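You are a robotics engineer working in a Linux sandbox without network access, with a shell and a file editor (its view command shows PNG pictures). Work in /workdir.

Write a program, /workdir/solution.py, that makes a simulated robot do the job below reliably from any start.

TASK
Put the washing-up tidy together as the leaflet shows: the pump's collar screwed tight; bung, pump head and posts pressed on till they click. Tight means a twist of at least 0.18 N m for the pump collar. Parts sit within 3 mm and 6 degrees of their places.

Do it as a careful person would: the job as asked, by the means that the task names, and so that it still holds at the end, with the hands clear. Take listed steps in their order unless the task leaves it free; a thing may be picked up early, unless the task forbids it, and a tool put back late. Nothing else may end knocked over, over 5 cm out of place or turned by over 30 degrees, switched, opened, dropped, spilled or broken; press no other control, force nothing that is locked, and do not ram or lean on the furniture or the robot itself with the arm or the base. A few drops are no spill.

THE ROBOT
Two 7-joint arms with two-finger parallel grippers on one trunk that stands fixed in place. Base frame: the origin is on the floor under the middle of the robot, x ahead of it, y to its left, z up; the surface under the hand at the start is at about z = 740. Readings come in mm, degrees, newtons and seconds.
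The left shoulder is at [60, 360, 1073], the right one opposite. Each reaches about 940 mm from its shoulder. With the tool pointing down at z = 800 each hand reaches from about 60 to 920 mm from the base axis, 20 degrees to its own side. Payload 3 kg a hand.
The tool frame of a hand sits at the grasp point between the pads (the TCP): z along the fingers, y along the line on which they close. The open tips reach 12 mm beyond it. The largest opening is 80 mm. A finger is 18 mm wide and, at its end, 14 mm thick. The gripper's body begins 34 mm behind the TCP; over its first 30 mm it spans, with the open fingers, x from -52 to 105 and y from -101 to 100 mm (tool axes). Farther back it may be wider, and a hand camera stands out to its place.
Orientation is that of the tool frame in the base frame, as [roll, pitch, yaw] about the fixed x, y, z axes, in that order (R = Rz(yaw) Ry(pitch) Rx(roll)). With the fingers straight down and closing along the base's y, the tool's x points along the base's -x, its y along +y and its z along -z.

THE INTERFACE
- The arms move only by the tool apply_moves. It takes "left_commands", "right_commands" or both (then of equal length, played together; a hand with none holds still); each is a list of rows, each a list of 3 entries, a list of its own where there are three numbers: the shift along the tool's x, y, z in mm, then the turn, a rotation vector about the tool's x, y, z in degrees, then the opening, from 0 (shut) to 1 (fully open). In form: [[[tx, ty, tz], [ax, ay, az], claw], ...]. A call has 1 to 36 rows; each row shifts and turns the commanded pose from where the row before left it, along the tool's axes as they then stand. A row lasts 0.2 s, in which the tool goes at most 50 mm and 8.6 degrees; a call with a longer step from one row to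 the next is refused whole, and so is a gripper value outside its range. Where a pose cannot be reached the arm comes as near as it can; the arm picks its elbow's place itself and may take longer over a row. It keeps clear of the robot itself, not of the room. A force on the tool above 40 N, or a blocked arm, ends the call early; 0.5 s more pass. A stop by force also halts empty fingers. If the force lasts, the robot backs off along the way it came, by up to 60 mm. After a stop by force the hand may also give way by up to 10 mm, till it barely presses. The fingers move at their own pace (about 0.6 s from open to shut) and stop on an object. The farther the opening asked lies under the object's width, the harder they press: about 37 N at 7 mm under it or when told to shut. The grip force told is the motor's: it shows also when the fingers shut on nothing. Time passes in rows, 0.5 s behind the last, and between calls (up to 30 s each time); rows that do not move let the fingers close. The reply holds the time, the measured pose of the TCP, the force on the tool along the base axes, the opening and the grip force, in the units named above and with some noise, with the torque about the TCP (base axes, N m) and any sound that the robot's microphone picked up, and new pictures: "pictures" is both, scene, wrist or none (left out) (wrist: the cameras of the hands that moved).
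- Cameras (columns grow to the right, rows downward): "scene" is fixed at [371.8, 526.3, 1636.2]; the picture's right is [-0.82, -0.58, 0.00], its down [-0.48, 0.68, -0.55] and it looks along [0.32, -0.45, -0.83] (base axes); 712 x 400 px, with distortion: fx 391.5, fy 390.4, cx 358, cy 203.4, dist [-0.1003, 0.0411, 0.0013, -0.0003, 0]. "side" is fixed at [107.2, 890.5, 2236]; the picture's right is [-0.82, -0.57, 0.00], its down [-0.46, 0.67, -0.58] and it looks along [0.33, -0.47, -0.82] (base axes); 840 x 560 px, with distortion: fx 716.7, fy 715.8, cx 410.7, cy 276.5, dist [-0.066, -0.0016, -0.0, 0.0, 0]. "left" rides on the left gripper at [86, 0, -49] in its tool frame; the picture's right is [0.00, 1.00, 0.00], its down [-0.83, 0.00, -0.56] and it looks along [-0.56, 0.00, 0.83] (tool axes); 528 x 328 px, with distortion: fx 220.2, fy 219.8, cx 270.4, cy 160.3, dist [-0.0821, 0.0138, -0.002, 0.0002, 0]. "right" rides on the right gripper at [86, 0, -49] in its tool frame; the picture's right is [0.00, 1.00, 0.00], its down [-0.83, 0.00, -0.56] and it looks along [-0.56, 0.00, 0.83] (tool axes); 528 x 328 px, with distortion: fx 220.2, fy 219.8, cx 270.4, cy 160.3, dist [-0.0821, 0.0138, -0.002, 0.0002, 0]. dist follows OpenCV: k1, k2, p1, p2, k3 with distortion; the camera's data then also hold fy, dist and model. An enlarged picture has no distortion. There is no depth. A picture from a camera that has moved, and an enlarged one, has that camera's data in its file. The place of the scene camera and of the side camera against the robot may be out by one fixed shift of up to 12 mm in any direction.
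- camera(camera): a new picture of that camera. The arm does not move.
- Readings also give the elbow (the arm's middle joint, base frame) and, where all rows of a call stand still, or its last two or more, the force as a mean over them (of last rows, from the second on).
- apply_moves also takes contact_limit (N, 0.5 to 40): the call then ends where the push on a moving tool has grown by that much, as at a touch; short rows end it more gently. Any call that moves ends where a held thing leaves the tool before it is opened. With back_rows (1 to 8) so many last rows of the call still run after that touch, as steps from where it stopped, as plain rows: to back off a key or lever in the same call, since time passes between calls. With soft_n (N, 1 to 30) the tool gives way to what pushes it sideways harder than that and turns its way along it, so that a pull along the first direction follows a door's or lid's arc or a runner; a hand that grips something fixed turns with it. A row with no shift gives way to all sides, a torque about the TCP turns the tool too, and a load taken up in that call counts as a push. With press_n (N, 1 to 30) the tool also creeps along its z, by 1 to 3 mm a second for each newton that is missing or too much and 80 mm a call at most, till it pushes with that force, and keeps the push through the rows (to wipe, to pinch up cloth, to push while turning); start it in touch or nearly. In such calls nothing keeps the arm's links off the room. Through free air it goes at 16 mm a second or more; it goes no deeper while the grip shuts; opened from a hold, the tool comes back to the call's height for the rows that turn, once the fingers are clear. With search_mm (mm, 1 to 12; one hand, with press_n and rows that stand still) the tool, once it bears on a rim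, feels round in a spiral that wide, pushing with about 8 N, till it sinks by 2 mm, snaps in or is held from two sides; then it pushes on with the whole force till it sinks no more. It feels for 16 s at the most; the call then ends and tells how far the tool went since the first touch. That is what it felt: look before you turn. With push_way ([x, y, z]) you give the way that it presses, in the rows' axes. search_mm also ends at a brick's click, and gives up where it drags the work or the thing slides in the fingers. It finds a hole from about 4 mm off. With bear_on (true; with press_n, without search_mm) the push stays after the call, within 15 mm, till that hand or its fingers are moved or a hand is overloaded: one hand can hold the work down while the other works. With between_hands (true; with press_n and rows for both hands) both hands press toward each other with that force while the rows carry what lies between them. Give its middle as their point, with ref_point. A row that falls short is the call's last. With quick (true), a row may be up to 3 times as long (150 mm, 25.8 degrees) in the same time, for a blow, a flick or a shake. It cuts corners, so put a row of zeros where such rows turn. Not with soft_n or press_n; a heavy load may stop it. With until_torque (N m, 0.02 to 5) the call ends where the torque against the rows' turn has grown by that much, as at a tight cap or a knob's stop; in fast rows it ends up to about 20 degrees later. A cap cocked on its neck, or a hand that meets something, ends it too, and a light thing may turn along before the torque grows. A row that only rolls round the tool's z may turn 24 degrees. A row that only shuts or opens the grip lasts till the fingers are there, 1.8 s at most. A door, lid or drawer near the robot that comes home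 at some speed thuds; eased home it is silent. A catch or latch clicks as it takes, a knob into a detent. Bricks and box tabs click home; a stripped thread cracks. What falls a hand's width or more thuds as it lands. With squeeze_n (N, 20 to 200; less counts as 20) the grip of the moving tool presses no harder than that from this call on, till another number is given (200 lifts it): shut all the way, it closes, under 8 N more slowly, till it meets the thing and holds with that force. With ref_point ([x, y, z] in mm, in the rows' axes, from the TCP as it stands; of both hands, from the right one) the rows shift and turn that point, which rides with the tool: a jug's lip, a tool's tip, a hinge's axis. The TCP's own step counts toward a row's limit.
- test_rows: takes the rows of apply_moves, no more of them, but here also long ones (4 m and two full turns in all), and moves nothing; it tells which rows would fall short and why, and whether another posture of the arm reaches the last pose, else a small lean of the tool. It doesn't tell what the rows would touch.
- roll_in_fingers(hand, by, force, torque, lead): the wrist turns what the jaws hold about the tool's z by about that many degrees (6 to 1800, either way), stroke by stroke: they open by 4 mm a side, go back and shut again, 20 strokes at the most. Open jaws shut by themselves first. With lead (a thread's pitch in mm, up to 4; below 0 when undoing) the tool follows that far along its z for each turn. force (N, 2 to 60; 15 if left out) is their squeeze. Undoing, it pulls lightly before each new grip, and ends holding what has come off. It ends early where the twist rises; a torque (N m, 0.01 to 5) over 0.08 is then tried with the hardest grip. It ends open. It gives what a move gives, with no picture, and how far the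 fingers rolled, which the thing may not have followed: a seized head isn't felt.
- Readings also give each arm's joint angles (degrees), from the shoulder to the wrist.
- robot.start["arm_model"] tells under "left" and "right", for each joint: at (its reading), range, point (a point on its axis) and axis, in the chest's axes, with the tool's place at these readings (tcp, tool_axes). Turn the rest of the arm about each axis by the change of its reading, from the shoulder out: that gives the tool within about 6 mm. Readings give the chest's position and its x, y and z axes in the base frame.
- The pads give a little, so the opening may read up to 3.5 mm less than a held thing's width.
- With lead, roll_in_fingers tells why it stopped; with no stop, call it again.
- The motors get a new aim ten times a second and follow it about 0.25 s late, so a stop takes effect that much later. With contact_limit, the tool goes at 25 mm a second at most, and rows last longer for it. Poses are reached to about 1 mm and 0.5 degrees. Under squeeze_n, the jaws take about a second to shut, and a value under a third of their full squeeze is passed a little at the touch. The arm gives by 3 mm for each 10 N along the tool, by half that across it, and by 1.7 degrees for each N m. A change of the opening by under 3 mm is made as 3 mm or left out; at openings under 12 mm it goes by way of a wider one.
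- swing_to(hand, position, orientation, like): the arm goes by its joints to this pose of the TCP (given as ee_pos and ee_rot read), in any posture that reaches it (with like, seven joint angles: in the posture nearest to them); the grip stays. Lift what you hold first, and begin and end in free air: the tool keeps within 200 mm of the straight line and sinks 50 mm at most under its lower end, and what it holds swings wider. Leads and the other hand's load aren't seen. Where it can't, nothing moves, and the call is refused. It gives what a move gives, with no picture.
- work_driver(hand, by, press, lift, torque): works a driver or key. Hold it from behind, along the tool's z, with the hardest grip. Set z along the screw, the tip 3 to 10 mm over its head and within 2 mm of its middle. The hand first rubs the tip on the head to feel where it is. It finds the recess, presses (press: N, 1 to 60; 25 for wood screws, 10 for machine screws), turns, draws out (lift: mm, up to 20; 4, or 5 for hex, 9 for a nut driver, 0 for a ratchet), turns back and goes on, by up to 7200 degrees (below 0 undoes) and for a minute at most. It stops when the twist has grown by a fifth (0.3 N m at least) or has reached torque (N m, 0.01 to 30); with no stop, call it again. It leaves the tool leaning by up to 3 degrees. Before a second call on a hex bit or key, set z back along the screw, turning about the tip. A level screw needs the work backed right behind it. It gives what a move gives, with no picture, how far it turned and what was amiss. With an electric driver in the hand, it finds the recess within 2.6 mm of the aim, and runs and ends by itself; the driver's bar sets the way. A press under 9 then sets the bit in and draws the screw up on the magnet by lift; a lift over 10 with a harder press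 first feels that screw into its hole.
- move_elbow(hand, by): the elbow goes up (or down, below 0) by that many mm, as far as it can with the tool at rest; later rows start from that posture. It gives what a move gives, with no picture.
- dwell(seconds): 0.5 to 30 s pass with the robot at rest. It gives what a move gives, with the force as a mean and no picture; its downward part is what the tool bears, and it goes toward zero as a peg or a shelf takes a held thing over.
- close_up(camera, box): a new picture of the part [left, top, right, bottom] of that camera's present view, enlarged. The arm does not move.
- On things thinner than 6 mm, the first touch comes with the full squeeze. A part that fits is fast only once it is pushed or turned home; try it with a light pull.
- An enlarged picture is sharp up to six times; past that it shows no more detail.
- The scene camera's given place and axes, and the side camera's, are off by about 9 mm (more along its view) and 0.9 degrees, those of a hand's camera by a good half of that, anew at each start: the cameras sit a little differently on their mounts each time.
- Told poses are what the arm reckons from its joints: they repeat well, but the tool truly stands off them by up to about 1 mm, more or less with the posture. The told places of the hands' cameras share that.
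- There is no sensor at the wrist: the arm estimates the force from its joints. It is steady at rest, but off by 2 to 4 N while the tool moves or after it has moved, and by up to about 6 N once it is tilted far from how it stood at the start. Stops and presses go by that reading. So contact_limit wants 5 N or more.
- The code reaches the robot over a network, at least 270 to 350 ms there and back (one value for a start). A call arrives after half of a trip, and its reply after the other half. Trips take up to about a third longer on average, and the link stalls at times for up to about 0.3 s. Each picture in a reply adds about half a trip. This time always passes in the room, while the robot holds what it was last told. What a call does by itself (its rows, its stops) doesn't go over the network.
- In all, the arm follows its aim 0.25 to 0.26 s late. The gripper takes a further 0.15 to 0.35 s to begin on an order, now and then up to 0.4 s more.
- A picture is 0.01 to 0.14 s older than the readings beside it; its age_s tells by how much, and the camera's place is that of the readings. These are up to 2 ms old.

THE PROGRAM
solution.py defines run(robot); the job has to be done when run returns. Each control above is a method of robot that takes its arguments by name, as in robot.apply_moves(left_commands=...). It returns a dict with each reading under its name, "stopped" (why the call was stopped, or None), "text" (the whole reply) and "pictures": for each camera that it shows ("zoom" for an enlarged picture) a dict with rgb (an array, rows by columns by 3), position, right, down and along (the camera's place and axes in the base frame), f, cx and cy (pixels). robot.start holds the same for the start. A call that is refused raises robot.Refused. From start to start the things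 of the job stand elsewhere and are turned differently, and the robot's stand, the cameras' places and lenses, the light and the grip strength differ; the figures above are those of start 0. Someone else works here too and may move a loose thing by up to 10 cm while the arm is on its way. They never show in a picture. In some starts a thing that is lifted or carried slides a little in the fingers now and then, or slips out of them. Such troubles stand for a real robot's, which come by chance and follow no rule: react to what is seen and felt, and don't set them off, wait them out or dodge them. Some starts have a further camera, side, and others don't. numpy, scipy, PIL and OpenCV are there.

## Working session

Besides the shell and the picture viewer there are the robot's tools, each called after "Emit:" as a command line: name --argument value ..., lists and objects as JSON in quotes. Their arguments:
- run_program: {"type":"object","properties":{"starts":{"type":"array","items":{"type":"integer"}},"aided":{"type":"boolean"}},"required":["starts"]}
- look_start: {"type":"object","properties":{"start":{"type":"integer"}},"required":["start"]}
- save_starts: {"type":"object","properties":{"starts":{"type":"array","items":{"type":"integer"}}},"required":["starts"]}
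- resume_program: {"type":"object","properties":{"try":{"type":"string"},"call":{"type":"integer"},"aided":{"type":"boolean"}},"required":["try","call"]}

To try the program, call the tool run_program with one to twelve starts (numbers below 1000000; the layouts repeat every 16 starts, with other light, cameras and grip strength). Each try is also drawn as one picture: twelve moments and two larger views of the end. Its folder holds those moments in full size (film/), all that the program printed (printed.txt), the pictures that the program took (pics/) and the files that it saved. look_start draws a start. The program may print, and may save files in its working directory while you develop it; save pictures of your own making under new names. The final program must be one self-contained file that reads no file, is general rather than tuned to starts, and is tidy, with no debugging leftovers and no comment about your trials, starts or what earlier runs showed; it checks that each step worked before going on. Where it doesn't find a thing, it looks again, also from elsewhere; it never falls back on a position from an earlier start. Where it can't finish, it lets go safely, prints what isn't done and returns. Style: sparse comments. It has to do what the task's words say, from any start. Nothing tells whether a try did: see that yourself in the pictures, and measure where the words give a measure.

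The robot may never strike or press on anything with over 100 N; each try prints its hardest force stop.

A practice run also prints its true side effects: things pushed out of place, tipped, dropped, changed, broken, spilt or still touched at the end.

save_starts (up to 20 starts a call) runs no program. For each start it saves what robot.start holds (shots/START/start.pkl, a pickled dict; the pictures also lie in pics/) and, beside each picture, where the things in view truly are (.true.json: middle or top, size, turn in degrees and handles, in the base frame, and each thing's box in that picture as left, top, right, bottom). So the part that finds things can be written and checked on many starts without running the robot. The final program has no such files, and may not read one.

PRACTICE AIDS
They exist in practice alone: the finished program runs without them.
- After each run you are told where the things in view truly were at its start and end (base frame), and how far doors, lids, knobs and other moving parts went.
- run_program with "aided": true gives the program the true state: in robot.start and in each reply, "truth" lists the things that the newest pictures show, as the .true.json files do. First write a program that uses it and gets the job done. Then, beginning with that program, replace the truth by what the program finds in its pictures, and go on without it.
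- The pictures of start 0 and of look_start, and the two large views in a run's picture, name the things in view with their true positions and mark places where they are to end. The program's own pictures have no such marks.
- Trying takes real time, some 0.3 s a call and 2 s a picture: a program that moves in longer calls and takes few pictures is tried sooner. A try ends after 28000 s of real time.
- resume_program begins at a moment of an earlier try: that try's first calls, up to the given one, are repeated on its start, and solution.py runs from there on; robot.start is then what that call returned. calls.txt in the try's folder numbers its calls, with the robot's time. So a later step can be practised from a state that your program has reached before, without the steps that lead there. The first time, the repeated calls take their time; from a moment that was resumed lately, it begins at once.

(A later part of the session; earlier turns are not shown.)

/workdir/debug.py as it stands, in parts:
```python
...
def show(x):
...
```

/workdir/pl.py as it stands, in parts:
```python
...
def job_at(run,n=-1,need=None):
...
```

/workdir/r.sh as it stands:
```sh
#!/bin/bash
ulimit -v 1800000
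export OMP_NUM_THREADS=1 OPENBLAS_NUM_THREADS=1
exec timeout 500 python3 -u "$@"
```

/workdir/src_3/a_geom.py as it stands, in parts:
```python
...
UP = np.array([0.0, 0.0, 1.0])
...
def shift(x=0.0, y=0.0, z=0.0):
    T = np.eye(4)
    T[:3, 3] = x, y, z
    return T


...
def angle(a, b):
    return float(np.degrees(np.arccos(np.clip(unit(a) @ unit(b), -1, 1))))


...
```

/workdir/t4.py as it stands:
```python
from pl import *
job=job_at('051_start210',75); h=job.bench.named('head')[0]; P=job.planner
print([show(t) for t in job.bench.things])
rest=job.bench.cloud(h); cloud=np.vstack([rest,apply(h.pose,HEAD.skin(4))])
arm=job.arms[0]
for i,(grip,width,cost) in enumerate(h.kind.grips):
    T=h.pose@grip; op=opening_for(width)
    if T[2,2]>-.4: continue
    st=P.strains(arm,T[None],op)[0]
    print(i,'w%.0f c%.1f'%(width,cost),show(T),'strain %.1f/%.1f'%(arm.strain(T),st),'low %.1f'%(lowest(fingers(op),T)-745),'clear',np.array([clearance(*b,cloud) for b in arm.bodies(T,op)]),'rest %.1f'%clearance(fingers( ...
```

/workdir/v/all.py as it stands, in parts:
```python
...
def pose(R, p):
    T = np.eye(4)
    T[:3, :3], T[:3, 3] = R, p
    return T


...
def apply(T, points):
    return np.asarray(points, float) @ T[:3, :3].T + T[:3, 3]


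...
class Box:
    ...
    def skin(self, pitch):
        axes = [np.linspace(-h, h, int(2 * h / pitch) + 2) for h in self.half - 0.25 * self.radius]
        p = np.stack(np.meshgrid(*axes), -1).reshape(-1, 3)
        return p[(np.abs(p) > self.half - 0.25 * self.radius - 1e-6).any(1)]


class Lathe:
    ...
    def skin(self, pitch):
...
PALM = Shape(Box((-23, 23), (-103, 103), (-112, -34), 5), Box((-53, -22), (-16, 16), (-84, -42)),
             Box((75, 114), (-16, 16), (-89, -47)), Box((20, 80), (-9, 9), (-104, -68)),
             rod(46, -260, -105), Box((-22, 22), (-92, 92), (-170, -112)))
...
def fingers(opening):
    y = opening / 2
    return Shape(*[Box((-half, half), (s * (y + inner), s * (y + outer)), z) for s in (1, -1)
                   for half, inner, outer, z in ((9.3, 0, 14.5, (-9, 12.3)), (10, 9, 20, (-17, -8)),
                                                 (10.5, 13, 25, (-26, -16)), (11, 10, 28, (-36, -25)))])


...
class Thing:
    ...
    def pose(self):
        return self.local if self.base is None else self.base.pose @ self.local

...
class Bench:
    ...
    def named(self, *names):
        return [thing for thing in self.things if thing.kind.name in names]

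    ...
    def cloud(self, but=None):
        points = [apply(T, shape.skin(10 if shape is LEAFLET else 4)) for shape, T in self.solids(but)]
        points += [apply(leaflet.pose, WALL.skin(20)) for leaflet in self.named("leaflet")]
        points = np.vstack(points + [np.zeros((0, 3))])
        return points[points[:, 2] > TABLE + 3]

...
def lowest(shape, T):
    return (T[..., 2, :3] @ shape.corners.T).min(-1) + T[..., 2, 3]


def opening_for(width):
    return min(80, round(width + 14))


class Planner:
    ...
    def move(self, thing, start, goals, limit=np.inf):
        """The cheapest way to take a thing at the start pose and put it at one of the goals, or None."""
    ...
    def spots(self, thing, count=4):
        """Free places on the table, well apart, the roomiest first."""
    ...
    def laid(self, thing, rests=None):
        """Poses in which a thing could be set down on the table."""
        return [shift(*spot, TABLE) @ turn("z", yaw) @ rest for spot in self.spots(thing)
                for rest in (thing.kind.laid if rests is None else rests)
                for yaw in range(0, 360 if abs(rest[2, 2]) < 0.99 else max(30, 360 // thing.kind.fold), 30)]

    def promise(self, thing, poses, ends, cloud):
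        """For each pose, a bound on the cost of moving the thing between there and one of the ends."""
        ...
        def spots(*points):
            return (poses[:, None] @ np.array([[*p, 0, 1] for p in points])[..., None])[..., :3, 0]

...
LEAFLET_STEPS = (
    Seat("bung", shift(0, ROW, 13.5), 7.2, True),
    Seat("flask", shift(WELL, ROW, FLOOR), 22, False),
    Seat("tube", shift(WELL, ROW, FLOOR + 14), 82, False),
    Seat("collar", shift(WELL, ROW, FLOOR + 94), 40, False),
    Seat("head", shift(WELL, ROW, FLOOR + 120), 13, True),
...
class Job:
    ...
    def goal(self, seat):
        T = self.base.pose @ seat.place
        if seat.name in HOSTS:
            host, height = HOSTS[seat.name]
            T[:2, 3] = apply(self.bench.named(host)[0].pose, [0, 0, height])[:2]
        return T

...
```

```bash
cd /workdir; cat src/b_models.py; cat pl.py
```

```text
# ---------------------------------------------------------------- the kit and the hand

def walls(x, y, thick, z, frame=np.eye(4)):
    return ([Box((-x, x), (s * (y - thick), s * y), z, frame=frame) for s in (1, -1)]
            + [Box((s * (x - thick), s * x), (-y, y), z, frame=frame) for s in (1, -1)])


def socket(x, y, top, mouth):
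    return Lathe([(8.85, FLOOR), (8.85, top), (mouth, top), (4.3, top - 1.3), (4.3, FLOOR)], shift(x, y))


def channel(x, side):
    at = shift(x, ROW)
    cheeks = [Box((s * 2.55, s * 5.25), (side * 25.1, side * 34.3), (FLOOR, 36.6), frame=at) for s in (1, -1)]
    return cheeks + [Box((-5.25, 5.25), (side * 31.7, side * 34.3), (FLOOR, 36.6), frame=at)]


def tray(x, y, *fixtures):
    return Shape(Box((-x, x), (-y, y), (0, 5)), *walls(x, y, 3, (4, 8.5)), *fixtures)


FLOOR, ROW, WELL, SLOT, RING, BOSS = 13.0, -12.0, -88.0, 25.0, 88.0, (105.0, 42.0)

BASE = Shape(
    Box((-127, 127), (-58.6, 58.6), (0, FLOOR), 1.5), *walls(128.95, 58.95, 2.7, (FLOOR - 1, 18)),
    *walls(31.45, 31.45, 2.7, (FLOOR, 34.4), shift(WELL, ROW)),
    *[solid for x in (-SLOT, SLOT) for side in (1, -1) for solid in channel(x, side)],
    socket(-BOSS[0], BOSS[1], 26.5, 4.6), socket(*BOSS, 26.5, 4.6), socket(0, ROW, 20.7, 5.3),
    Lathe([(29.9, FLOOR), (29.9, 23.9), (26.65, 23.9), (26.65, FLOOR)], shift(RING, ROW)))
FLASK = Shape(
    Box((-28.1, 28.1), (-28.1, 28.1), (0, 83), 5.8), Lathe([(13.8, 83), (13.8, 95.8), (8.7, 95.8), (8.7, 83)]),
    *[Box((-18, 18), (28.05, 28.15), (35.5, 65.6), frame=turn("z", a)) for a in (0, 90, 180, 270)])
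BUNG = Shape(Lathe([(0, 0), (3, 0), (4, 1), (4, 7), (9, 7), (9, 10), (7, 10), (7, 24.6), (6, 25.9), (0, 25.9)]))
TUBE = Shape(Lathe([(0, 0), (2.9, 0), (2.9, 45.5), (7.8, 53), (7.8, 82), (13.55, 82), (13.55, 85.1), (7.5, 85.1),
                    (7.5, 105), (6.45, 106), (4, 106), (4, 118.7), (2.8, 120), (0, 120)]))
COLLAR = Shape(Lathe([(14.5, 15), (14.5, 0), (18, 0), (18, 16.9), (17, 18), (8.1, 18), (8.1, 15), (14.5, 15)]))
HEAD = Shape(
    Lathe([(0, 13), (4.3, 13), (4.3, 0), (8.7, 0), (8.7, 16.3), (12.9, 16.3), (12.9, 26), (10.9, 28), (0, 28)]),
    rod(3.4, 10, 29.3, shift(z=22) @ turn("x", 90)), rod(3.4, 1, 9.5, shift(0, -29.3, 22) @ turn("x", 128)))
CUP = Shape(Lathe([(0, 0), (26, 0), (26, 77.7), (23, 77.7), (23, 3), (0, 3)]))
DIVIDER = Shape(Box((-6, 6), (-31, 31), (52, 64), 4), Box((-1.9, 1.9), (-31.1, 31.1), (0, 53)))
POST = Shape(Lathe([(0, 0), (2.5, 0), (4, 1.5), (4, 12), (6.45, 12), (6.45, 148.4), (4, 148.4), (4, 161.3), (2.3, 163),
                    (0, 163)]))
BAR = Shape(Box((-118, 118), (-9, 9), (0, 12)),
            *[Lathe([(4.8, 12.02), (4.8, -0.02)], shift(s * BOSS[0])) for s in (1, -1)])
# Where the trays' holders keep the parts that cannot stand alone.
HOLDERS = {"pump tray": {"tube": [shift(50, 76, 9)]},
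           "rail tray": {"post": [shift(x, 95, 5) for x in (30, 85)], "divider": [shift(x, -15, 5) for x in (-40, 40)],
                         "bar": [shift(0, -100, 12)]}}
PUMP_TRAY = tray(105, 115, Lathe([(12.4, 5), (12.4, 91), (8.5, 91), (8.5, 5)], shift(50, 76)),
                 Lathe([(7.5, 5), (7.5, 13), (4.5, 13), (4.5, 5)], shift(69, -28)), rod(3.8, 5, 15, shift(5, -38)))
RAIL_TRAY = tray(127.5, 125, *[rod(8.5, 5, 19, shift(x, 95)) for x in (30, 85)],
                 *[Box((x - 5.5, x + 5.5), (y - 5, y + 5), (5, 17)) for x in (-40, 40) for y in (-45, 15)],
                 *[Box((x - 4, x + 4), (-115, -85), (5, 12)) for x in (-62, 62)])
LEAFLET = Shape(Box((-210, 210), (0, 3), (0, 297), frame=shift(0, -96, 1) @ turn("x", -27)))
WALL = Shape(Box((-900, 900), (98, 99), (0, 400)))

DOWN = turn("y", 180)
MOUNT = shift(86, 0, -49) @ turn("y", -34.2) @ turn("z", 90)
PALM = Shape(Box((-23, 23), (-103, 103), (-112, -34), 5), Box((-53, -22), (-16, 16), (-84, -42)),
             Box((75, 114), (-16, 16), (-89, -47)), Box((20, 80), (-9, 9), (-104, -68)),
             rod(46, -260, -105), Box((-22, 22), (-92, 92), (-170, -112)))
FOREARM = Shape(rod(72, -72, 260))


@functools.lru_cache(None)
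def fingers(opening):
    y = opening / 2
    return Shape(*[Box((-half, half), (s * (y + inner), s * (y + outer)), z) for s in (1, -1)
                   for half, inner, outer, z in ((9.3, 0, 14.5, (-9, 12.3)), (10, 9, 20, (-17, -8)),
                                                 (10.5, 13, 25, (-26, -16)), (11, 10, 28, (-36, -25)))])


def reach_past(pitch):
    """How far the fingertips reach past the TCP along a line at this angle to the fingers."""
    return 12.3 * abs(np.cos(np.radians(pitch))) + 9.3 * abs(np.sin(np.radians(pitch)))


def holds(width, height, pitches, sink=99, at=np.eye(4), cost=0.0):
    """Tool poses that close along y on the z axis at a height, with the fingertips at most sink past that axis."""
    found = []
    for pitch in {sign * p for p in pitches for sign in (1, -1)}:
        back = max(0, reach_past(90 - pitch) - sink) * np.sign(pitch)
        found.append((at @ shift(-back, 0, height) @ turn("y", -pitch) @ DOWN, width, cost))
    return found


def askew(width, height, pitches, sink, skew):
    """Holds that close at a slant to the z axis, for a thing that lies too far away to be taken squarely."""
    wide = (width + 18.6 * np.sin(np.radians(skew))) / np.cos(np.radians(skew))
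    return [grip for s in (1, -1) for grip in holds(wide, 0, pitches, sink, shift(z=height) @ turn("x", s * skew), 10)]


def resting(shape, R):
    """A shape's pose when it lies turned by R with its middle over the origin."""
    x, y, _ = apply(R, shape.middle)
    return shift(-x, -y, -apply(R, shape.corners)[:, 2].min()) @ R


def pinches(shape, R, yaws=range(0, 360, 15), tips=2.2, cost=1):
    """Holds from every side on a small thing that lies turned by R, with the fingertips that far over the floor."""
    found, rest = [], resting(shape, R)
    for yaw, pitch in itertools.product(yaws, (0, 22, -22, 42)):
        across = apply(turn("z", -yaw) @ rest, shape.corners)[:, 1]
        along = apply(turn("z", -yaw) @ rest, [0, 0, shape.middle[2]])[0]
        at = turn("z", yaw) @ shift(along, (across.max() + across.min()) / 2, tips + reach_past(pitch))
        oblique = abs(np.sin(np.radians(2 * yaw)))
        found.append((inv(rest) @ at @ turn("y", pitch) @ DOWN, np.ptp(across), cost + oblique))
    return found


class Kind:
    """A sort of thing: how it looks, which turns leave it the same, how it may lie and where it can be held.

    One that stands can be set down upright; one that is let go tipped falls onto its side."""

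    def __init__(self, name, shape, colour, vivid, fold, lies=(), grips=(), guesses=4, stands=True, tipped=()):
        self.name, self.shape, self.colour, self.vivid, self.fold = name, shape, colour, vivid, fold
        self.twins = np.array([turn("z", 360 * k / fold) for k in range(fold)])
        self.rests = [resting(shape, R) for R in (np.eye(4), *lies)]
        self.laid, self.tipped = self.rests[0 if stands else 1:], [resting(shape, R) for R in tipped]
        self.grips, self.guesses = grips, guesses
        self.thinnest = min((width for _, width, _ in grips), default=0)

    def yaws(self, rest):
        span = 360 / self.fold if abs(self.rests[rest][2, 2]) > 0.99 else 360
        radius = np.hypot(*apply(self.rests[rest], self.shape.corners)[:, :2].T).max()
        return spread(np.radians(span) * max(radius, 22), 11) * span

    def at_rest(self, T):
        return any(abs(angle(T[:3, 2], UP) - angle(rest[:3, 2], UP)) < 1.5 for rest in self.rests)

    def nearest(self, goal, T):
        """The goal, turned about its z as near to T as the symmetry allows."""
        yaw = heading((inv(goal) @ T)[:, 0])
        return goal @ turn("z", yaw if self.fold == ROUND else yaw - wrap(yaw, 360 / self.fold))


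ROUND = 24
# How a divider can miss its slot: leaning on the guides or away from them, or lodged in it by one corner.
BESIDE = [shift(5.25 * s, 0, 23.6) @ turn("y", -s * lean) @ shift(1.9 * s, 0, -23.6 / np.cos(np.radians(lean)))
          for lean in (6, 12, 18, 24, 34, 45) for s in (1, -1)]
ASTRAY = [*BESIDE[4:6], *BESIDE[8:], *(shift(7.5 * s) @ turn("y", s * lean) for s in (1, -1) for lean in (22, 42, 64)),
          *(shift(z=z) @ resting(DIVIDER, turn("x", s * tilt)) for s in (1, -1)
            for tilt, z in ((9, 14), (22, 0), (38, 0), (54, 0)))]
ON_SIDE, OVER, ACROSS = turn("x", 90), turn("x", 180), turn("z", 90)
ASIDE = [turn("y", s * 80) @ turn("z", s * 20) for s in (1, -1)]
STEEP, SLANT, LYING = (0, 10, 20, 30), (45,), (70, 90, 110)
KINDS = {kind.name: kind for kind in (
    Kind("base", BASE, "green", 1.0, 1, grips=[
        *[grip for yaw in (0, 180) for x in (-SLOT, SLOT)
          for grip in holds(68.6, 33, (0,), at=shift(x, ROW) @ turn("z", yaw))
          + holds(68.6, 35, (10, 20), at=shift(x, ROW) @ turn("z", yaw))],
        *[grip for yaw in (0, 180) for grip in holds(63, 33, (0, 15), at=shift(WELL, ROW) @ turn("z", yaw), cost=4)]]),
    Kind("leaflet", LEAFLET, "white", 1.0, 1),
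    Kind("pump tray", PUMP_TRAY, "tan", 0.4, 1, guesses=3),
    Kind("rail tray", RAIL_TRAY, "tan", 0.4, 1, guesses=3),
    Kind("flask", FLASK, "amber", 1.0, 4, [ON_SIDE],
         holds(56, 72, STEEP) + holds(56, 68, (40, 50), 5) + holds(56, 72, (45, 55), 0, cost=3)
         + holds(56, 45, LYING, cost=1) + holds(56, 20, LYING, cost=4) + holds(56, 70, LYING, cost=4)
         + holds(56, 14, (130, 145), 3, cost=5) + askew(56, 24, (132,), 0, 24) + askew(56, 59, (48,), 0, 24)
         + [grip for yaw in range(0, 90, 10) for pitch in (25, 40, 50, 60)
            for grip in holds(27.6, 85.5 + reach_past(pitch), (pitch,), at=turn("z", yaw), cost=3)]),
    Kind("cup", CUP, "white", 0.6, ROUND, [ON_SIDE, OVER],
         holds(52, 62, STEEP + SLANT + (60,)) + holds(52, 13, (120, 135, 160, 180))
         + askew(52, 22, (132,), 3, 26) + askew(52, 56, (48,), 3, 26)
         + [grip for z in (15, 39, 63) for grip in holds(52, z, LYING, cost=abs(z - 39) / 10)]),
    Kind("divider", DIVIDER, "white", 0.6, 2, [turn("y", 86)],
         [grip for y in (0, -18, 18)
          for grip in holds(11.5, 59, STEEP + SLANT, at=shift(y=y) @ ACROSS, cost=6 + abs(y) / 9)]
         + holds(62, 55, STEEP, cost=1) + holds(62, 56, (39, 58), 4.5, cost=3) + holds(62, 66, (0, 20), cost=12)
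         + holds(62, 52, (66, 86, 106), 4.2, cost=3) + pinches(DIVIDER, turn("y", 86), (90, 270), 1.1, 8),
         stands=False),
    Kind("tube", TUBE, "white", 0.6, ROUND, [turn("x", 83)],
         holds(14.6, 100, (0, 10)) + holds(14.6, 102, (20, 30)) + holds(14.6, 102, (36, 45, 56, 83), 12)
         + holds(15.6, 66, (63, 83, 103), 9) + holds(5.8, 30, (83,), 5, cost=5) + holds(15.6, 66, (125,), 6, cost=5)
         + askew(15.6, 68, (45, 125), 5, 42), stands=False),
    Kind("collar", COLLAR, "gold", 1.0, ROUND, [ON_SIDE, OVER],
         holds(36, 18.5, STEEP) + holds(36, 13, SLANT + (60,), cost=2) + holds(36, 17.5, SLANT) + holds(36, 9, LYING)
         + holds(36, 1, (131, 160, 180)) + pinches(COLLAR, ON_SIDE, (0, 180), 9), tipped=[turn("x", 106)]),
    Kind("head", HEAD, "black", 1.0, 1, [OVER, *ASIDE],
         [grip for yaw in (-30, -15, 0, 15, 30) for side in (90, 270)
          for grip in holds(26, 23, STEEP + SLANT, at=turn("z", side + yaw), cost=abs(yaw) / 20)]
         + [grip for yaw in (-20, 0, 20, 160, 180, 200)
            for grip in holds(17.4, 3, (50, 60, 80, 128), 7.5, turn("z", yaw), 2)]
         + [grip for yaw in range(0, 360, 30) for grip in holds(17.4, 3, (180,), at=turn("z", yaw), cost=2)]
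         + [grip for R in ASIDE for tips in (2.2, 11.5) for grip in pinches(HEAD, R, (90, 270), tips, 4 + tips / 2)],
         tipped=[turn("y", 104), turn("y", -104)]),
    Kind("bung", BUNG, "red", 1.0, ROUND, [turn("x", 96.5), OVER],
         holds(14, 24, (0, 10)) + holds(14, 26, (20, 30)) + holds(14, 24.5, (48,), 5.5)
         + holds(18, 5, (135, 180), 7, cost=3) + pinches(BUNG, turn("x", 96.5))
         + pinches(BUNG, turn("x", 96.5), (0, 180), 9, 10),
         guesses=6, stands=False, tipped=[turn("x", 118)]),
    Kind("post", POST, "steel", 0.2, ROUND, [ON_SIDE],
         holds(13, 139, STEEP) + holds(13, 135, SLANT + (62,), 5) + holds(13, 28, (118, 135), 5)
         + askew(13, 125, (50,), 4.5, 42) + askew(13, 38, (130,), 4.5, 42)
         + [grip for z in range(32, 140, 25) for grip in holds(13, z, LYING, 5, cost=abs(z - 82) / 8)],
         guesses=10, stands=False),
    Kind("bar", BAR, "bamboo", 0.3, 2, [ON_SIDE],
         [grip for x in (-42, -60, -80, 0, 40, 80) for z in (9, 13.7, 16.5)
          for grip in holds(18, z, (0, 10, 20, 35), at=shift(x), cost=abs(x + 42) / 10 + z / 8)],
         guesses=10))}
TRAYS, PARTS = list(KINDS.values())[2:4], list(KINDS.values())[4:]
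from lib import *
import types,sys
exec(open('debug.py').read().split('def show')[1].join(['def show','']).split('def err')[0])
def job_at(run,n=-1,need=None):
    f=open(glob.glob(f'/workdir/runs/{run}*')[0]+'/views.pkl','rb'); ds=[]
    while True:
        try: d=pickle.load(f); d.pop('jpg'); ds.append(d)
        except EOFError: break
    d=ds[n if n<0 else n-1]
    if need: d=[d for d in ds if any(k==need for k,T in d['things'])][-1]
    job=Job(types.SimpleNamespace(start=pickle.load(open('shots/0/start.pkl','rb'))))
    job.bench.things=[Thing(KINDS[k],T) for k,T in d['things']]; job.bench.sides=np.array([[-1,0,340],[1,0,-1100],[0,1,-600],[0,-1,-520.]]); job.base=job.bench.named('base')[0]
    return job
def why(job,thing,poses,grips,cloud):
    P=job.planner
    for arm in job.arms:
        for grip,width,cost in grips:
            tools=(np.array(poses)[:,None]@thing.kind.twins@grip).reshape(-1,4,4); op=opening_for(width); st=P.strains(arm,tools,op); s0=arm.strain(tools)
            if not np.isfinite(s0).any(): continue
            k=np.argmin(np.where(np.isfinite(st),st,1e3+s0)); T=tools[k]; g=job.bench.ground(T[:3,3])
            print(arm.name,'pitch %.0f'%angle(grip[:3,2],-UP),show(T),'strain %.1f/%.1f'%(s0[k],st[k]),'low f %.1f p %.1f w %.0f'%(lowest(fingers(op),T)-g,lowest(PALM,T)-g,arm.posture(T)[0][2]-g),'clear',np.array([clearance(*b,cloud) for b in arm.bodies(T,op)]),'crowd %.1f'%P.crowding(arm,T,op,cloud))
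if __name__=='__main__':
    for run in sys.argv[1:]:
        job=job_at(run,need='bung'); b=job.bench.named('bung')[0]; print(run,show(b))
        why(job,b,[b.pose],b.kind.grips,job.bench.cloud())
```

```bash
cd /workdir; cat > t5.py <<'EOF'
from pl import *
job=job_at('051_start210',75); h=job.bench.named('head')[0]; P=job.planner
print([ (t.kind.name,show(t.pose)) for t in job.bench.things])
goals=[job.goal(LEAFLET_STEPS[4])]
kind=h.kind; rest=job.bench.cloud(h)
poses=P.laid(h); print('spots',P.spots(h), len(poses))
poses+= [T for T in P.laid(h, kind.tipped) if T[2,2]>h.pose[2,2]+.3]
print(len(poses), h.pose[2,2])
firsts=P.promise(h,poses,[h.pose],np.vstack([rest,apply(h.pose,kind.shape.skin(4))]))
print('firsts',np.isfinite(firsts).sum(), firsts.min())
for r in range(3):
    seconds=P.promise(h,poses,goals,rest)
    print(r,np.isfinite(seconds).sum(), seconds.min(), np.isfinite(firsts+seconds).sum())
    for z in sorted({round(T[2,2],2) for T in poses}):
        m=np.array([round(T[2,2],2)==z for T in poses]); print('   z',z,m.sum(),'first',np.isfinite(firsts[m]).sum(),firsts[m].min(),'second',np.isfinite(seconds[m]).sum(),seconds[m].min())
    goals=[T for T,c in zip(poses,seconds) if c<np.inf]
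    if not goals: break
EOF
./r.sh t5.py
```

```text
[('base', '<552.2 100.7 740.0 t0.0 y165.0>'), ('leaflet', '<924.3 20.3 740.0 t0.0 y-91.4>'), ('pump tray', '<650.5 500.7 740.0 t0.0 y-90.3>'), ('rail tray', '<647.4 -195.0 740.0 t0.0 y-97.8>'), ('flask', '<641.6 89.9 753.0 t0.1 y74.9>'), ('cup', '<729.8 -146.7 745.0 t0.0 y7.5>'), ('divider', '<627.3 -233.8 745.0 t0.0 y82.1>'), ('divider', '<637.8 -154.3 745.0 t0.0 y-97.7>'), ('tube', '<641.1 89.9 767.0 t0.1 y-30.0>'), ('collar', '<640.5 89.5 838.0 t0.1 y-44.8>'), ('post', '<737.6 -238.8 745.0 t0.1 y-97.8>'), ('post', '<730.3 -293.2 745.0 t0.1 y7.5>'), ('bar', '<551.4 -182.7 752.0 t0.4 y-97.7>'), ('bung', '<555.5 112.3 753.5 t0.0 y165.0>'), ('head', '<611.9 475.4 758.7 t87.4 y-81.1>')]
spots [array([555., 270.]), array([450., -30.]), array([690., 270.]), array([450., 360.])] 192
192 0.04467455955636395
firsts 48 11.550212296696511
0 63 0.0 0
   z -1.0 48 first 0 inf second 0 inf
   z 0.17 96 first 48 11.550212296696511 second 15 13.856632478516012
   z 1.0 48 first 0 inf second 48 0.0
1 96 0.0 0
   z -1.0 48 first 0 inf second 0 inf
   z 0.17 96 first 48 11.550212296696511 second 48 2.2035238567517452
   z 1.0 48 first 0 inf second 48 0.0
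2 96 0.0 0
   z -1.0 48 first 0 inf second 0 inf
   z 0.17 96 first 48 11.550212296696511 second 48 2.0
   z 1.0 48 first 0 inf second 48 0.0
```

```bash
cd /workdir; cat >> t5.py <<'EOF'
goals=[job.goal(LEAFLET_STEPS[4])]
for r in range(2):
    seconds=P.promise(h,poses,goals,rest)
    for k in np.argsort(firsts/2+seconds)[:6]:
        s=P.move(h,poses[k],goals); f=P.move(h,h.pose,[poses[k]])
        print(r,k,show(poses[k]),firsts[k],seconds[k],s and s.cost,f and f.cost)
    goals=[T for T,c in zip(poses,seconds) if c<np.inf]
EOF
./r.sh t5.py | tail -12; ./r.sh t4.py | tail -12
```

```text
0 0 <555.0 283.0 740.0 t0.0 y0.0> inf 2.385961247656658 2.385961247656658 None
0 1 <548.5 281.2 740.0 t0.0 y30.0> inf 3.2283133302897857 3.2283133302897857 None
0 2 <543.8 276.5 740.0 t0.0 y60.0> inf 2.9634928068061273 2.9634928068061273 None
0 3 <542.0 270.0 740.0 t0.0 y90.0> inf 2.9275766254712394 2.9275766254712394 None
0 4 <543.8 263.5 740.0 t0.0 y120.0> inf 1.4333813827476192 1.4333813827476192 None
0 5 <548.5 258.8 740.0 t0.0 y150.0> inf 0.7624950861394519 0.7624950861394519 None
1 0 <555.0 283.0 740.0 t0.0 y0.0> inf 0.6836972701775699 0.6836972701775699 None
1 1 <548.5 281.2 740.0 t0.0 y30.0> inf 0.4418811743301919 0.4418811743301919 None
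1 2 <543.8 276.5 740.0 t0.0 y60.0> inf 0.4132231404958687 0.4132231404958687 None
1 3 <542.0 270.0 740.0 t0.0 y90.0> inf 0.4132231404958687 0.4132231404958687 None
1 4 <543.8 263.5 740.0 t0.0 y120.0> inf 0.4296145024009942 0.4296145024009942 None
1 5 <548.5 258.8 740.0 t0.0 y150.0> inf 0.7624950861394519 0.7624950861394519 None
166 w31 c5.1 <598.4 471.4 758.6 t7.8 y-73.2> strain 7.5/inf low -3.7 clear [-2.93 18.64 30.  ] rest -2.9 shut -2.3 crowd inf
167 w31 c5.1 <598.1 471.2 761.2 t21.0 y-76.2> strain 1.7/inf low -3.2 clear [-1.55 21.21 30.  ] rest -1.6 shut -1.1 crowd inf
168 w31 c5.1 <598.1 471.2 761.2 t25.4 y-70.2> strain inf/inf low -3.5 clear [-2.09 12.03 30.  ] rest -2.1 shut -0.9 crowd inf
169 w31 c5.1 <598.1 471.1 761.6 t40.2 y-79.7> strain 5.0/inf low -3.4 clear [-1.45 13.13 30.  ] rest -1.4 shut -1.4 crowd inf
170 w31 c9.8 <597.4 470.7 767.8 t7.8 y106.8> strain 1.8/1.8 low 5.5 clear [ 5.58 27.25 30.  ] rest 5.6 shut 6.6 crowd 0.0
171 w31 c9.8 <597.1 470.5 770.4 t25.4 y109.8> strain 1.5/1.5 low 5.7 clear [ 6.17 13.4  30.  ] rest 6.2 shut 6.6 crowd 0.6
172 w31 c9.8 <597.1 470.5 770.4 t21.0 y103.8> strain 1.8/1.8 low 6.0 clear [ 6.26 26.75 30.  ] rest 6.3 shut 7.1 crowd 0.0
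173 w31 c9.8 <597.0 470.4 770.9 t44.8 y113.7> strain 4.8/4.8 low 5.9 clear [ 5.99  7.61 30.  ] rest 6.0 shut 7.0 crowd 3.0
174 w31 c9.8 <597.4 470.7 767.8 t7.8 y-73.2> strain 7.3/7.3 low 5.5 clear [ 5.58 27.25 30.  ] rest 5.6 shut 6.6 crowd 0.0
175 w31 c9.8 <597.1 470.5 770.4 t21.0 y-76.2> strain 1.7/1.7 low 6.0 clear [ 6.26 30.   30.  ] rest 6.3 shut 7.1 crowd 0.0
176 w31 c9.8 <597.1 470.5 770.4 t25.4 y-70.2> strain inf/inf low 5.7 clear [ 6.17 13.4  30.  ] rest 6.2 shut 6.6 crowd 0.6
177 w31 c9.8 <597.0 470.4 770.9 t40.2 y-79.7> strain 4.9/4.9 low 5.8 clear [ 5.88 22.33 30.  ] rest 5.9 shut 6.9 crowd 0.0
```

```bash
cd /workdir; cat > t6.py <<'EOF'
from pl import *
job=job_at('051_start210',75); h=job.bench.named('head')[0]; P=job.planner
kind=h.kind
for r in (2,3):
    T0=shift(555,270,740)@kind.rests[r]; print('rest',r,show(T0))
    for i,(grip,width,cost) in enumerate(kind.grips):
        T=T0@grip; op=opening_for(width)
        if T[2,2]>-.4 or abs(T[2,1])>.25: continue
        print('  ',i,'w%.0f c%.1f'%(width,cost),show(T),'pitch %.0f'%angle(grip[:3,2],-UP),'low %.2f'%(lowest(fingers(op),T)-740),'palm %.1f'%(lowest(PALM,T)-740))
EOF
./r.sh t6.py; grep -n "corners" src/a_geom.py
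```

```text
rest 2 <540.4 282.2 752.7 t80.0 y64.5>
   90 w17 c2.0 <542.0 282.2 761.1 t48.0 y180.0> pitch 128 low 5.91 palm -32.2
   94 w17 c2.0 <542.3 282.2 759.4 t0.0 y-180.0> pitch 80 low 7.09 palm 54.9
   96 w17 c2.0 <542.0 282.2 761.0 t30.0 y180.0> pitch 50 low 5.73 palm 30.9
   97 w17 c2.0 <542.0 282.2 760.9 t20.0 y-180.0> pitch 60 low 6.20 palm 42.3
   115 w17 c2.0 <542.0 282.2 761.1 t48.0 y0.0> pitch 128 low 5.91 palm 9.8
   116 w17 c2.0 <542.0 282.2 760.9 t20.0 y-0.0> pitch 60 low 6.20 palm 26.1
   117 w17 c2.0 <542.0 282.2 761.0 t30.0 y-0.0> pitch 50 low 5.73 palm 4.7
   119 w17 c2.0 <542.3 282.2 759.4 t0.0 y-0.0> pitch 80 low 7.09 palm 54.9
   162 w31 c5.1 <554.4 282.2 754.5 t0.0 y-90.0> pitch 80 low 2.20 palm 50.0
   163 w31 c5.1 <554.4 282.2 757.1 t22.0 y-90.0> pitch 81 low 2.20 palm 36.2
   164 w31 c5.1 <554.4 282.2 757.1 t22.0 y-90.0> pitch 81 low 2.20 palm 18.0
   165 w31 c5.1 <554.4 282.2 757.6 t42.0 y-90.0> pitch 83 low 2.20 palm 13.3
   166 w31 c5.1 <554.4 282.2 754.5 t0.0 y90.0> pitch 80 low 2.20 palm 50.0
   167 w31 c5.1 <554.4 282.2 757.1 t22.0 y90.0> pitch 81 low 2.20 palm 36.2
   168 w31 c5.1 <554.4 282.2 757.1 t22.0 y90.0> pitch 81 low 2.20 palm 18.0
   169 w31 c5.1 <554.4 282.2 757.6 t42.0 y90.0> pitch 83 low 2.20 palm 13.3
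   170 w31 c9.8 <554.4 282.2 763.8 t0.0 y-90.0> pitch 80 low 11.50 palm 59.3
   171 w31 c9.8 <554.4 282.2 766.4 t22.0 y-90.0> pitch 81 low 11.50 palm 45.5
   172 w31 c9.8 <554.4 282.2 766.4 t22.0 y-90.0> pitch 81 low 11.50 palm 27.3
   173 w31 c9.8 <554.4 282.2 766.9 t42.0 y-90.0> pitch 83 low 11.50 palm 22.6
   174 w31 c9.8 <554.4 282.2 763.8 t0.0 y90.0> pitch 80 low 11.50 palm 59.3
   175 w31 c9.8 <554.4 282.2 766.4 t22.0 y90.0> pitch 81 low 11.50 palm 45.5
   176 w31 c9.8 <554.4 282.2 766.4 t22.0 y90.0> pitch 81 low 11.50 palm 27.3
   177 w31 c9.8 <554.4 282.2 766.9 t42.0 y90.0> pitch 83 low 11.50 palm 22.6
rest 3 <569.6 282.2 752.7 t80.0 y-64.5>
   107 w17 c2.0 <568.0 282.2 761.1 t48.0 y-180.0> pitch 128 low 5.91 palm 9.8
   108 w17 c2.0 <568.0 282.2 760.9 t20.0 y180.0> pitch 60 low 6.20 palm 26.1
   109 w17 c2.0 <568.0 282.2 761.0 t30.0 y180.0> pitch 50 low 5.73 palm 4.7
   111 w17 c2.0 <567.7 282.2 759.4 t0.0 y180.0> pitch 80 low 7.09 palm 54.9
   130 w17 c2.0 <568.0 282.2 761.1 t48.0 y0.0> pitch 128 low 5.91 palm -32.2
   134 w17 c2.0 <567.7 282.2 759.4 t0.0 y-0.0> pitch 80 low 7.09 palm 54.9
   136 w17 c2.0 <568.0 282.2 761.0 t30.0 y-0.0> pitch 50 low 5.73 palm 30.9
   137 w17 c2.0 <568.0 282.2 760.9 t20.0 y-0.0> pitch 60 low 6.20 palm 42.3
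   178 w31 c5.1 <555.6 282.2 754.5 t0.0 y-90.0> pitch 80 low 2.20 palm 50.0
   179 w31 c5.1 <555.6 282.2 757.1 t22.0 y-90.0> pitch 81 low 2.20 palm 36.2
   180 w31 c5.1 <555.6 282.2 757.1 t22.0 y-90.0> pitch 81 low 2.20 palm 18.0
   181 w31 c5.1 <555.6 282.2 757.6 t42.0 y-90.0> pitch 83 low 2.20 palm 13.3
   182 w31 c5.1 <555.6 282.2 754.5 t0.0 y90.0> pitch 80 low 2.20 palm 50.0
   183 w31 c5.1 <555.6 282.2 757.1 t22.0 y90.0> pitch 81 low 2.20 palm 36.2
   184 w31 c5.1 <555.6 282.2 757.1 t22.0 y90.0> pitch 81 low 2.20 palm 18.0
   185 w31 c5.1 <555.6 282.2 757.6 t42.0 y90.0> pitch 83 low 2.20 palm 13.3
   186 w31 c9.8 <555.6 282.2 763.8 t0.0 y-90.0> pitch 80 low 11.50 palm 59.3
   187 w31 c9.8 <555.6 282.2 766.4 t22.0 y-90.0> pitch 81 low 11.50 palm 45.5
   188 w31 c9.8 <555.6 282.2 766.4 t22.0 y-90.0> pitch 81 low 11.50 palm 27.3
   189 w31 c9.8 <555.6 282.2 766.9 t42.0 y-90.0> pitch 83 low 11.50 palm 22.6
   190 w31 c9.8 <555.6 282.2 763.8 t0.0 y90.0> pitch 80 low 11.50 palm 59.3
   191 w31 c9.8 <555.6 282.2 766.4 t22.0 y90.0> pitch 81 low 11.50 palm 45.5
   192 w31 c9.8 <555.6 282.2 766.4 t22.0 y90.0> pitch 81 low 11.50 palm 27.3
   193 w31 c9.8 <555.6 282.2 766.9 t42.0 y90.0> pitch 83 low 11.50 palm 22.6
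157:    """A solid turned about z from a profile of (radius, z) corners."""
238:        self.corners = np.vstack(self.hulls)
239:        self.middle = (self.corners.min(0) + self.corners.max(0)) / 2
240:        self.reach = np.linalg.norm(self.corners - self.middle, axis=1).max()
```

```bash
cd /workdir; cat src/c_vision.py | sed -n 150,302p; cat drop.py drop2.py drop3.py drop4.py
```

```text
        worth = ((peak >= after) & (peak > before)) * peak / (peak + 8) * np.exp(-0.5 * (offsets / (0.6 * span)) ** 2)
        best = np.arange(len(uv)), worth.argmax(1)
        a, b, c = before[best], peak[best], after[best]
        clear = (worth[best] > 0) * np.clip((b - 2) / 8, 0, 1)
        return (offsets[best[1]] + 0.25 * (a - c) / np.minimum(a - 2 * b + c, -1e-6)) * (clear > 0), clear

    def match(self, shape, T, others=(), play=0):
        """The share of the shape's edges that the picture bears out, within some pixels' play, and their count."""
        _, uv, normals = self.outline(shape, T, others, 400)
        (u, v), bins = np.round(uv).astype(int).T, self.bin(normals)
        near = [np.count_nonzero(self.edge_distance[bins, v + dv, u + du] < 6) * (1 - 0.03 * np.hypot(du, dv))
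                for du, dv in itertools.product(range(-play, play + 1), repeat=2)]
        return max(near) / max(len(uv), 1), len(uv)

    def backing(self, shape, T, others, play=0):
        """Edge points that are borne out less those that are not, to compare poses that show unequal outlines."""
        share, count = self.match(shape, T, others, play)
        return (share - 0.4) * count

    def faces(self, shape, T, degrees=49.5):
        """Whether the picture looks at one end of a thing, within an angle of its axis."""
        return abs(unit(apply(inv(T), self.camera[:3, 3]) - shape.middle)[2]) > np.cos(np.radians(degrees))

    def likelier(self, shape, T, rival, others, margin=12):
        return rival if self.backing(shape, rival, others) > self.backing(shape, T, others) + margin else T


NUDGES = [step(d) for d in 1e-3 * np.eye(6)]
SAMPLES = np.random.default_rng(0).uniform(-1, 1, (4000, 6))
SAMPLES[0] = 0


def hunt(views, shape, T, frame, doubt, others):
    """Coarse to fine search for the pose whose outline lies on edges; doubt is the range along and about the frame."""
    doubt = np.array(doubt, float)
    held, reach, total = inv(frame) @ T, doubt.copy(), np.zeros(6)
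    for count in (3000, 1000, 600, 400, 400, 400):
        here = frame @ step(total)
        tries = SAMPLES[:count] * reach
        score, blurs = -0.02 * (((total + tries) / doubt) ** 2).sum(1), []
        for view in views:
            points, uv, normals = view.outline(shape, here @ held, others, 170)
            if len(uv) < 8:
                continue
            flow = view.flow(points, here)
            travel = np.sqrt(((flow * reach) ** 2).sum((1, 2)).mean())
            blurs.append(1.2 * 2 ** int(np.clip(np.log2(travel / 5), 0, 3)))
            moved = (uv + 0.5).astype(np.float32) + np.float32(tries @ flow.reshape(-1, 6).T).reshape(count, -1, 2)
            u, v = np.moveaxis(np.clip(moved.astype(int), 0, view.size - 1), -1, 0)
            score += view.support(blurs[-1])[view.bin(normals), v, u].sum(1) / 120 / (len(uv) + 30)
        total += tries[score.argmax()]
        reach *= 0.45
        if count < 1000 and max(blurs, default=0) < 1.3:
            break
    return frame @ step(total) @ held


def polish(views, shape, T, frame, prior, sigma, others=(), lenses=(), spans=(3, 2, 2)):
    """Least squares on the edges, drawn toward a prior pose by sigma; the given lenses' offsets are fitted too."""
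    held = inv(frame) @ prior
    weights = np.concatenate([sigma] + [lens.SIGMA for lens in lenses]) ** -2.0
    for span in spans:
        here = T @ inv(held)
        H = np.diag(weights)
        g = -weights * np.concatenate([unstep(inv(frame) @ here)] + [lens.offset for lens in lenses])
        for view in views:
            points, uv, normals = view.outline(shape, T, others, 900)
            if len(uv) < 8:
                continue
            offsets, clear = view.nearest_edge(uv, normals, span)
            J = np.zeros((len(uv), len(g)))
            J[:, :6] = np.einsum("nij,ni->nj", view.flow(points, here), normals)
            if view.lens in lenses:
                k = 6 + 6 * lenses.index(view.lens)
                J[:, k:k + 6] = -np.einsum("nij,ni->nj", view.flow(points, view.camera), normals)
            scale = max(0.6, span / 3.5)
            # Neighbouring points share their errors, and the shapes are true to about a quarter of a millimetre.
            noise = max(scale, 0.25 * view.f / np.linalg.norm(points.mean(0) - view.camera[:3, 3]))
            w = clear / (1 + (offsets / scale) ** 2) ** 2 / noise ** 2 * min(0.15, 25 / len(uv))
            H += J.T @ (J * w[:, None])
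            g += J.T @ (w * offsets)
        change = np.linalg.solve(H, g)
        T = here @ step(change[:6]) @ held
        for k, lens in enumerate(lenses):
            lens.offset = lens.offset + change[6 + 6 * k:12 + 6 * k]
    return T


def fit(views, shape, T, doubt, others=(), frame=None):
    """The pose within the doubt of T that fits the views best."""
    if frame is None:
        frame = shift(*apply(T, shape.middle))
    return polish(views, shape, hunt(views, shape, T, frame, doubt, others), frame, T, np.array(doubt) / 2, others)


def swivel(view, shape, T, others):
    """The pose, turned about its own z where that fits a picture clearly better."""
    best = max((T @ turn("z", yaw) for yaw in range(-60, 61, 2)), key=lambda P: view.backing(shape, P, others, 1))
    best = polish([view], shape, best, best, best, np.array([0.5, 0.5, 0.5, 0.3, 0.3, 4]), others)
    return view.likelier(shape, T, best, others, 5)


def beside(view, T, goal, others):
    """A divider's pose, or one beside the slot where that fits a picture better."""
    rivals = [fit([view], DIVIDER, goal @ P, [1, 3, 1, 1, 3, 3], others, goal @ P @ shift(z=24)) for P in BESIDE]
    return view.likelier(DIVIDER, T, max(rivals, key=lambda P: view.backing(DIVIDER, P, others)), others, 6)


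def upended(shape, T):
    return T @ shift(z=shape.corners[:, 2].max()) @ turn("x", 180)


class Lens:
    """What is learnt about a hand's camera: how it sits off its told place, and how the table looks in it."""
    SIGMA = np.array([4, 4, 4, 0.5, 0.5, 0.5])

    def __init__(self):
        self.offset = np.zeros(6)
        self.wood = None


def calibrate(views, T, doubt, least):
    """Fits the base and the offsets of both cameras, from the least count of views each; returns its pose, or None."""
    seen = []
    for view in views:
        own = fit([view], BASE, T, doubt)
        share, count = view.match(BASE, own)
        if share > 0.42 and count > 60:
            points, uv, _ = view.outline(BASE, own, (), 100)
            seen.append((view, apply(inv(own), points), uv))
    views = [view for view, _, _ in seen]
    lenses = [lens for lens, count in collections.Counter(view.lens for view in views).items() if count >= least]
    if len(lenses) < 2:
        return None
    frame, prior, sigma = shift(*T[:2, 3], TABLE), flat(T), np.array([20, 20, 0.3, 0.1, 0.1, 5])
    before = np.concatenate([np.zeros(6)] + [lens.offset for lens in lenses])

    def placed(x):
        for k, lens in enumerate(lenses):
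            lens.offset = x[6 + 6 * k:12 + 6 * k]
        return frame @ step(x[:6]) @ inv(frame) @ prior

    def misfit(x):
        B = placed(x)
        errors = [(view.project(apply(B, local)) - uv).ravel() * 2 / len(uv) ** 0.5 for view, local, uv in seen]
        return np.concatenate(errors + [x / np.concatenate([sigma] + [lens.SIGMA for lens in lenses])])

    T = placed(least_squares(misfit, before, loss="soft_l1", max_nfev=15).x)
    T = polish(views, BASE, T, frame, prior, sigma, lenses=lenses)
    if np.percentile([view.match(BASE, T)[0] for view in views], 15) > 0.5:
        return flat(T)
    placed(before)
    return None

DROPS = set(range(11))
RNG = np.random.default_rng(int(time.time()))
_insert, _follow = Job.insert, Arm.follow
def insert(self, arm, seat):
    k = [i for i, s in enumerate(LEAFLET_STEPS) if s is seat][0]
    D["drop"] = k in DROPS; DROPS.discard(k)
    try: return _insert(self, arm, seat)
    finally: D["drop"] = False
def follow(self, route, pace=None):
    if not (D.get("drop") and self.load and np.linalg.norm((route[0] - route[-1])[:2]) > 60): return _follow(self, route, pace)
    D["drop"] = False
    poses = [T for a, b in zip(route, route[1:]) for T in self.leg(a, b, 30)]
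    f = RNG.uniform(0.15, 0.7); d = np.array([np.linalg.norm(T[:2, 3] - route[0][:2]) for T in poses]); n = max(1, int(np.argmax(d > f * d.max())) - 2)
    self.play(poses[:max(0, n - 25)]); first = max(0, n - 25)
    rows = self.rows(poses[first:n + 4]); key = self.name + "_commands"
    for r in rows[key][n - first:]: r[2] = min(1, (self.width + 16) / 80)
    self.read(self.robot.apply_moves(**rows, pictures="none")); self.aim = self.at; self.opening = min(80, self.width)
    log("DROPPED", self.load.kind.name, show(self.at))
    self.stopped = "left the tool"; self.check_load()
Job.insert, Arm.follow = insert, follow

DROPS = set(range(11))
_insert, _bring = Job.insert, Job.bring
def insert(self, arm, seat):
    k = [i for i, s in enumerate(LEAFLET_STEPS) if s is seat][0]
    D["drop"] = k in DROPS; DROPS.discard(k)
    try: return _insert(self, arm, seat)
    finally: D["drop"] = False
def bring(self, arm, goals, rise):
    goal = _bring(self, arm, goals, rise)
    if D.get("drop"):
        D["drop"] = False
        arm.opening = min(80, arm.width + 16); rows = arm.rows([arm.aim] * 4)
        arm.read(self.robot.apply_moves(**rows, pictures="none"))
        log("DROPPED", arm.load.kind.name, show(arm.at))
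        arm.stopped = "left the tool"; arm.check_load()
    return goal
Job.insert, Job.bring = insert, bring

DROPS = {5: (-7, 14), 6: (9, -24)}
_insert, _bring = Job.insert, Job.bring
def insert(self, arm, seat):
    k = [i for i, s in enumerate(LEAFLET_STEPS) if s is seat][0]
    D["drop"] = DROPS.pop(k, None)
    try: return _insert(self, arm, seat)
    finally: D["drop"] = None
def bring(self, arm, goals, rise):
    goal = _bring(self, arm, goals, rise)
    if D.get("drop"):
        dy, tilt = D["drop"]; D["drop"] = None
        arm.line(goal @ shift(0, dy, 66) @ turn("x", tilt) @ shift(z=-32) @ inv(arm.held), 10)
        arm.feel([0, 0, -14], 7, 1.5)
        arm.opening = min(80, arm.width + 16); rows = arm.rows([arm.aim] * 4)
        arm.read(self.robot.apply_moves(**rows, pictures="none"))
        log("DROPPED", arm.load.kind.name, show(arm.at))
        arm.stopped = "left the tool"; arm.check_load()
    return goal
Job.insert, Job.bring = insert, bring

SIDES = {5: None, 6: None}
_insert4 = Job.insert
def insert(self, arm, seat):
    k = [i for i, s in enumerate(LEAFLET_STEPS) if s is seat][0]
    if k not in SIDES: return _insert4(self, arm, seat)
    SIDES.pop(k)
    s = 1 if int(abs(self.robot.start["left_ee_pos"][0] * 10 // 2 ** (k - 5))) % 2 else -1
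    goal = self.bring(arm, self.goals(seat, False), seat.entry + 24)
    self.inspect(arm)
    g = self.goal(seat); P = g @ shift(10.5 * s) @ turn("y", -4 * s) @ inv(g) @ goal
    arm.line(shift(z=30) @ P @ inv(arm.held), 10)
    arm.feel([0, 0, -34], 8, 2)
    log("PUT BESIDE", s, show(arm.at @ arm.held))
    arm.held = inv(arm.at) @ goal
    return True
Job.insert = insert
```

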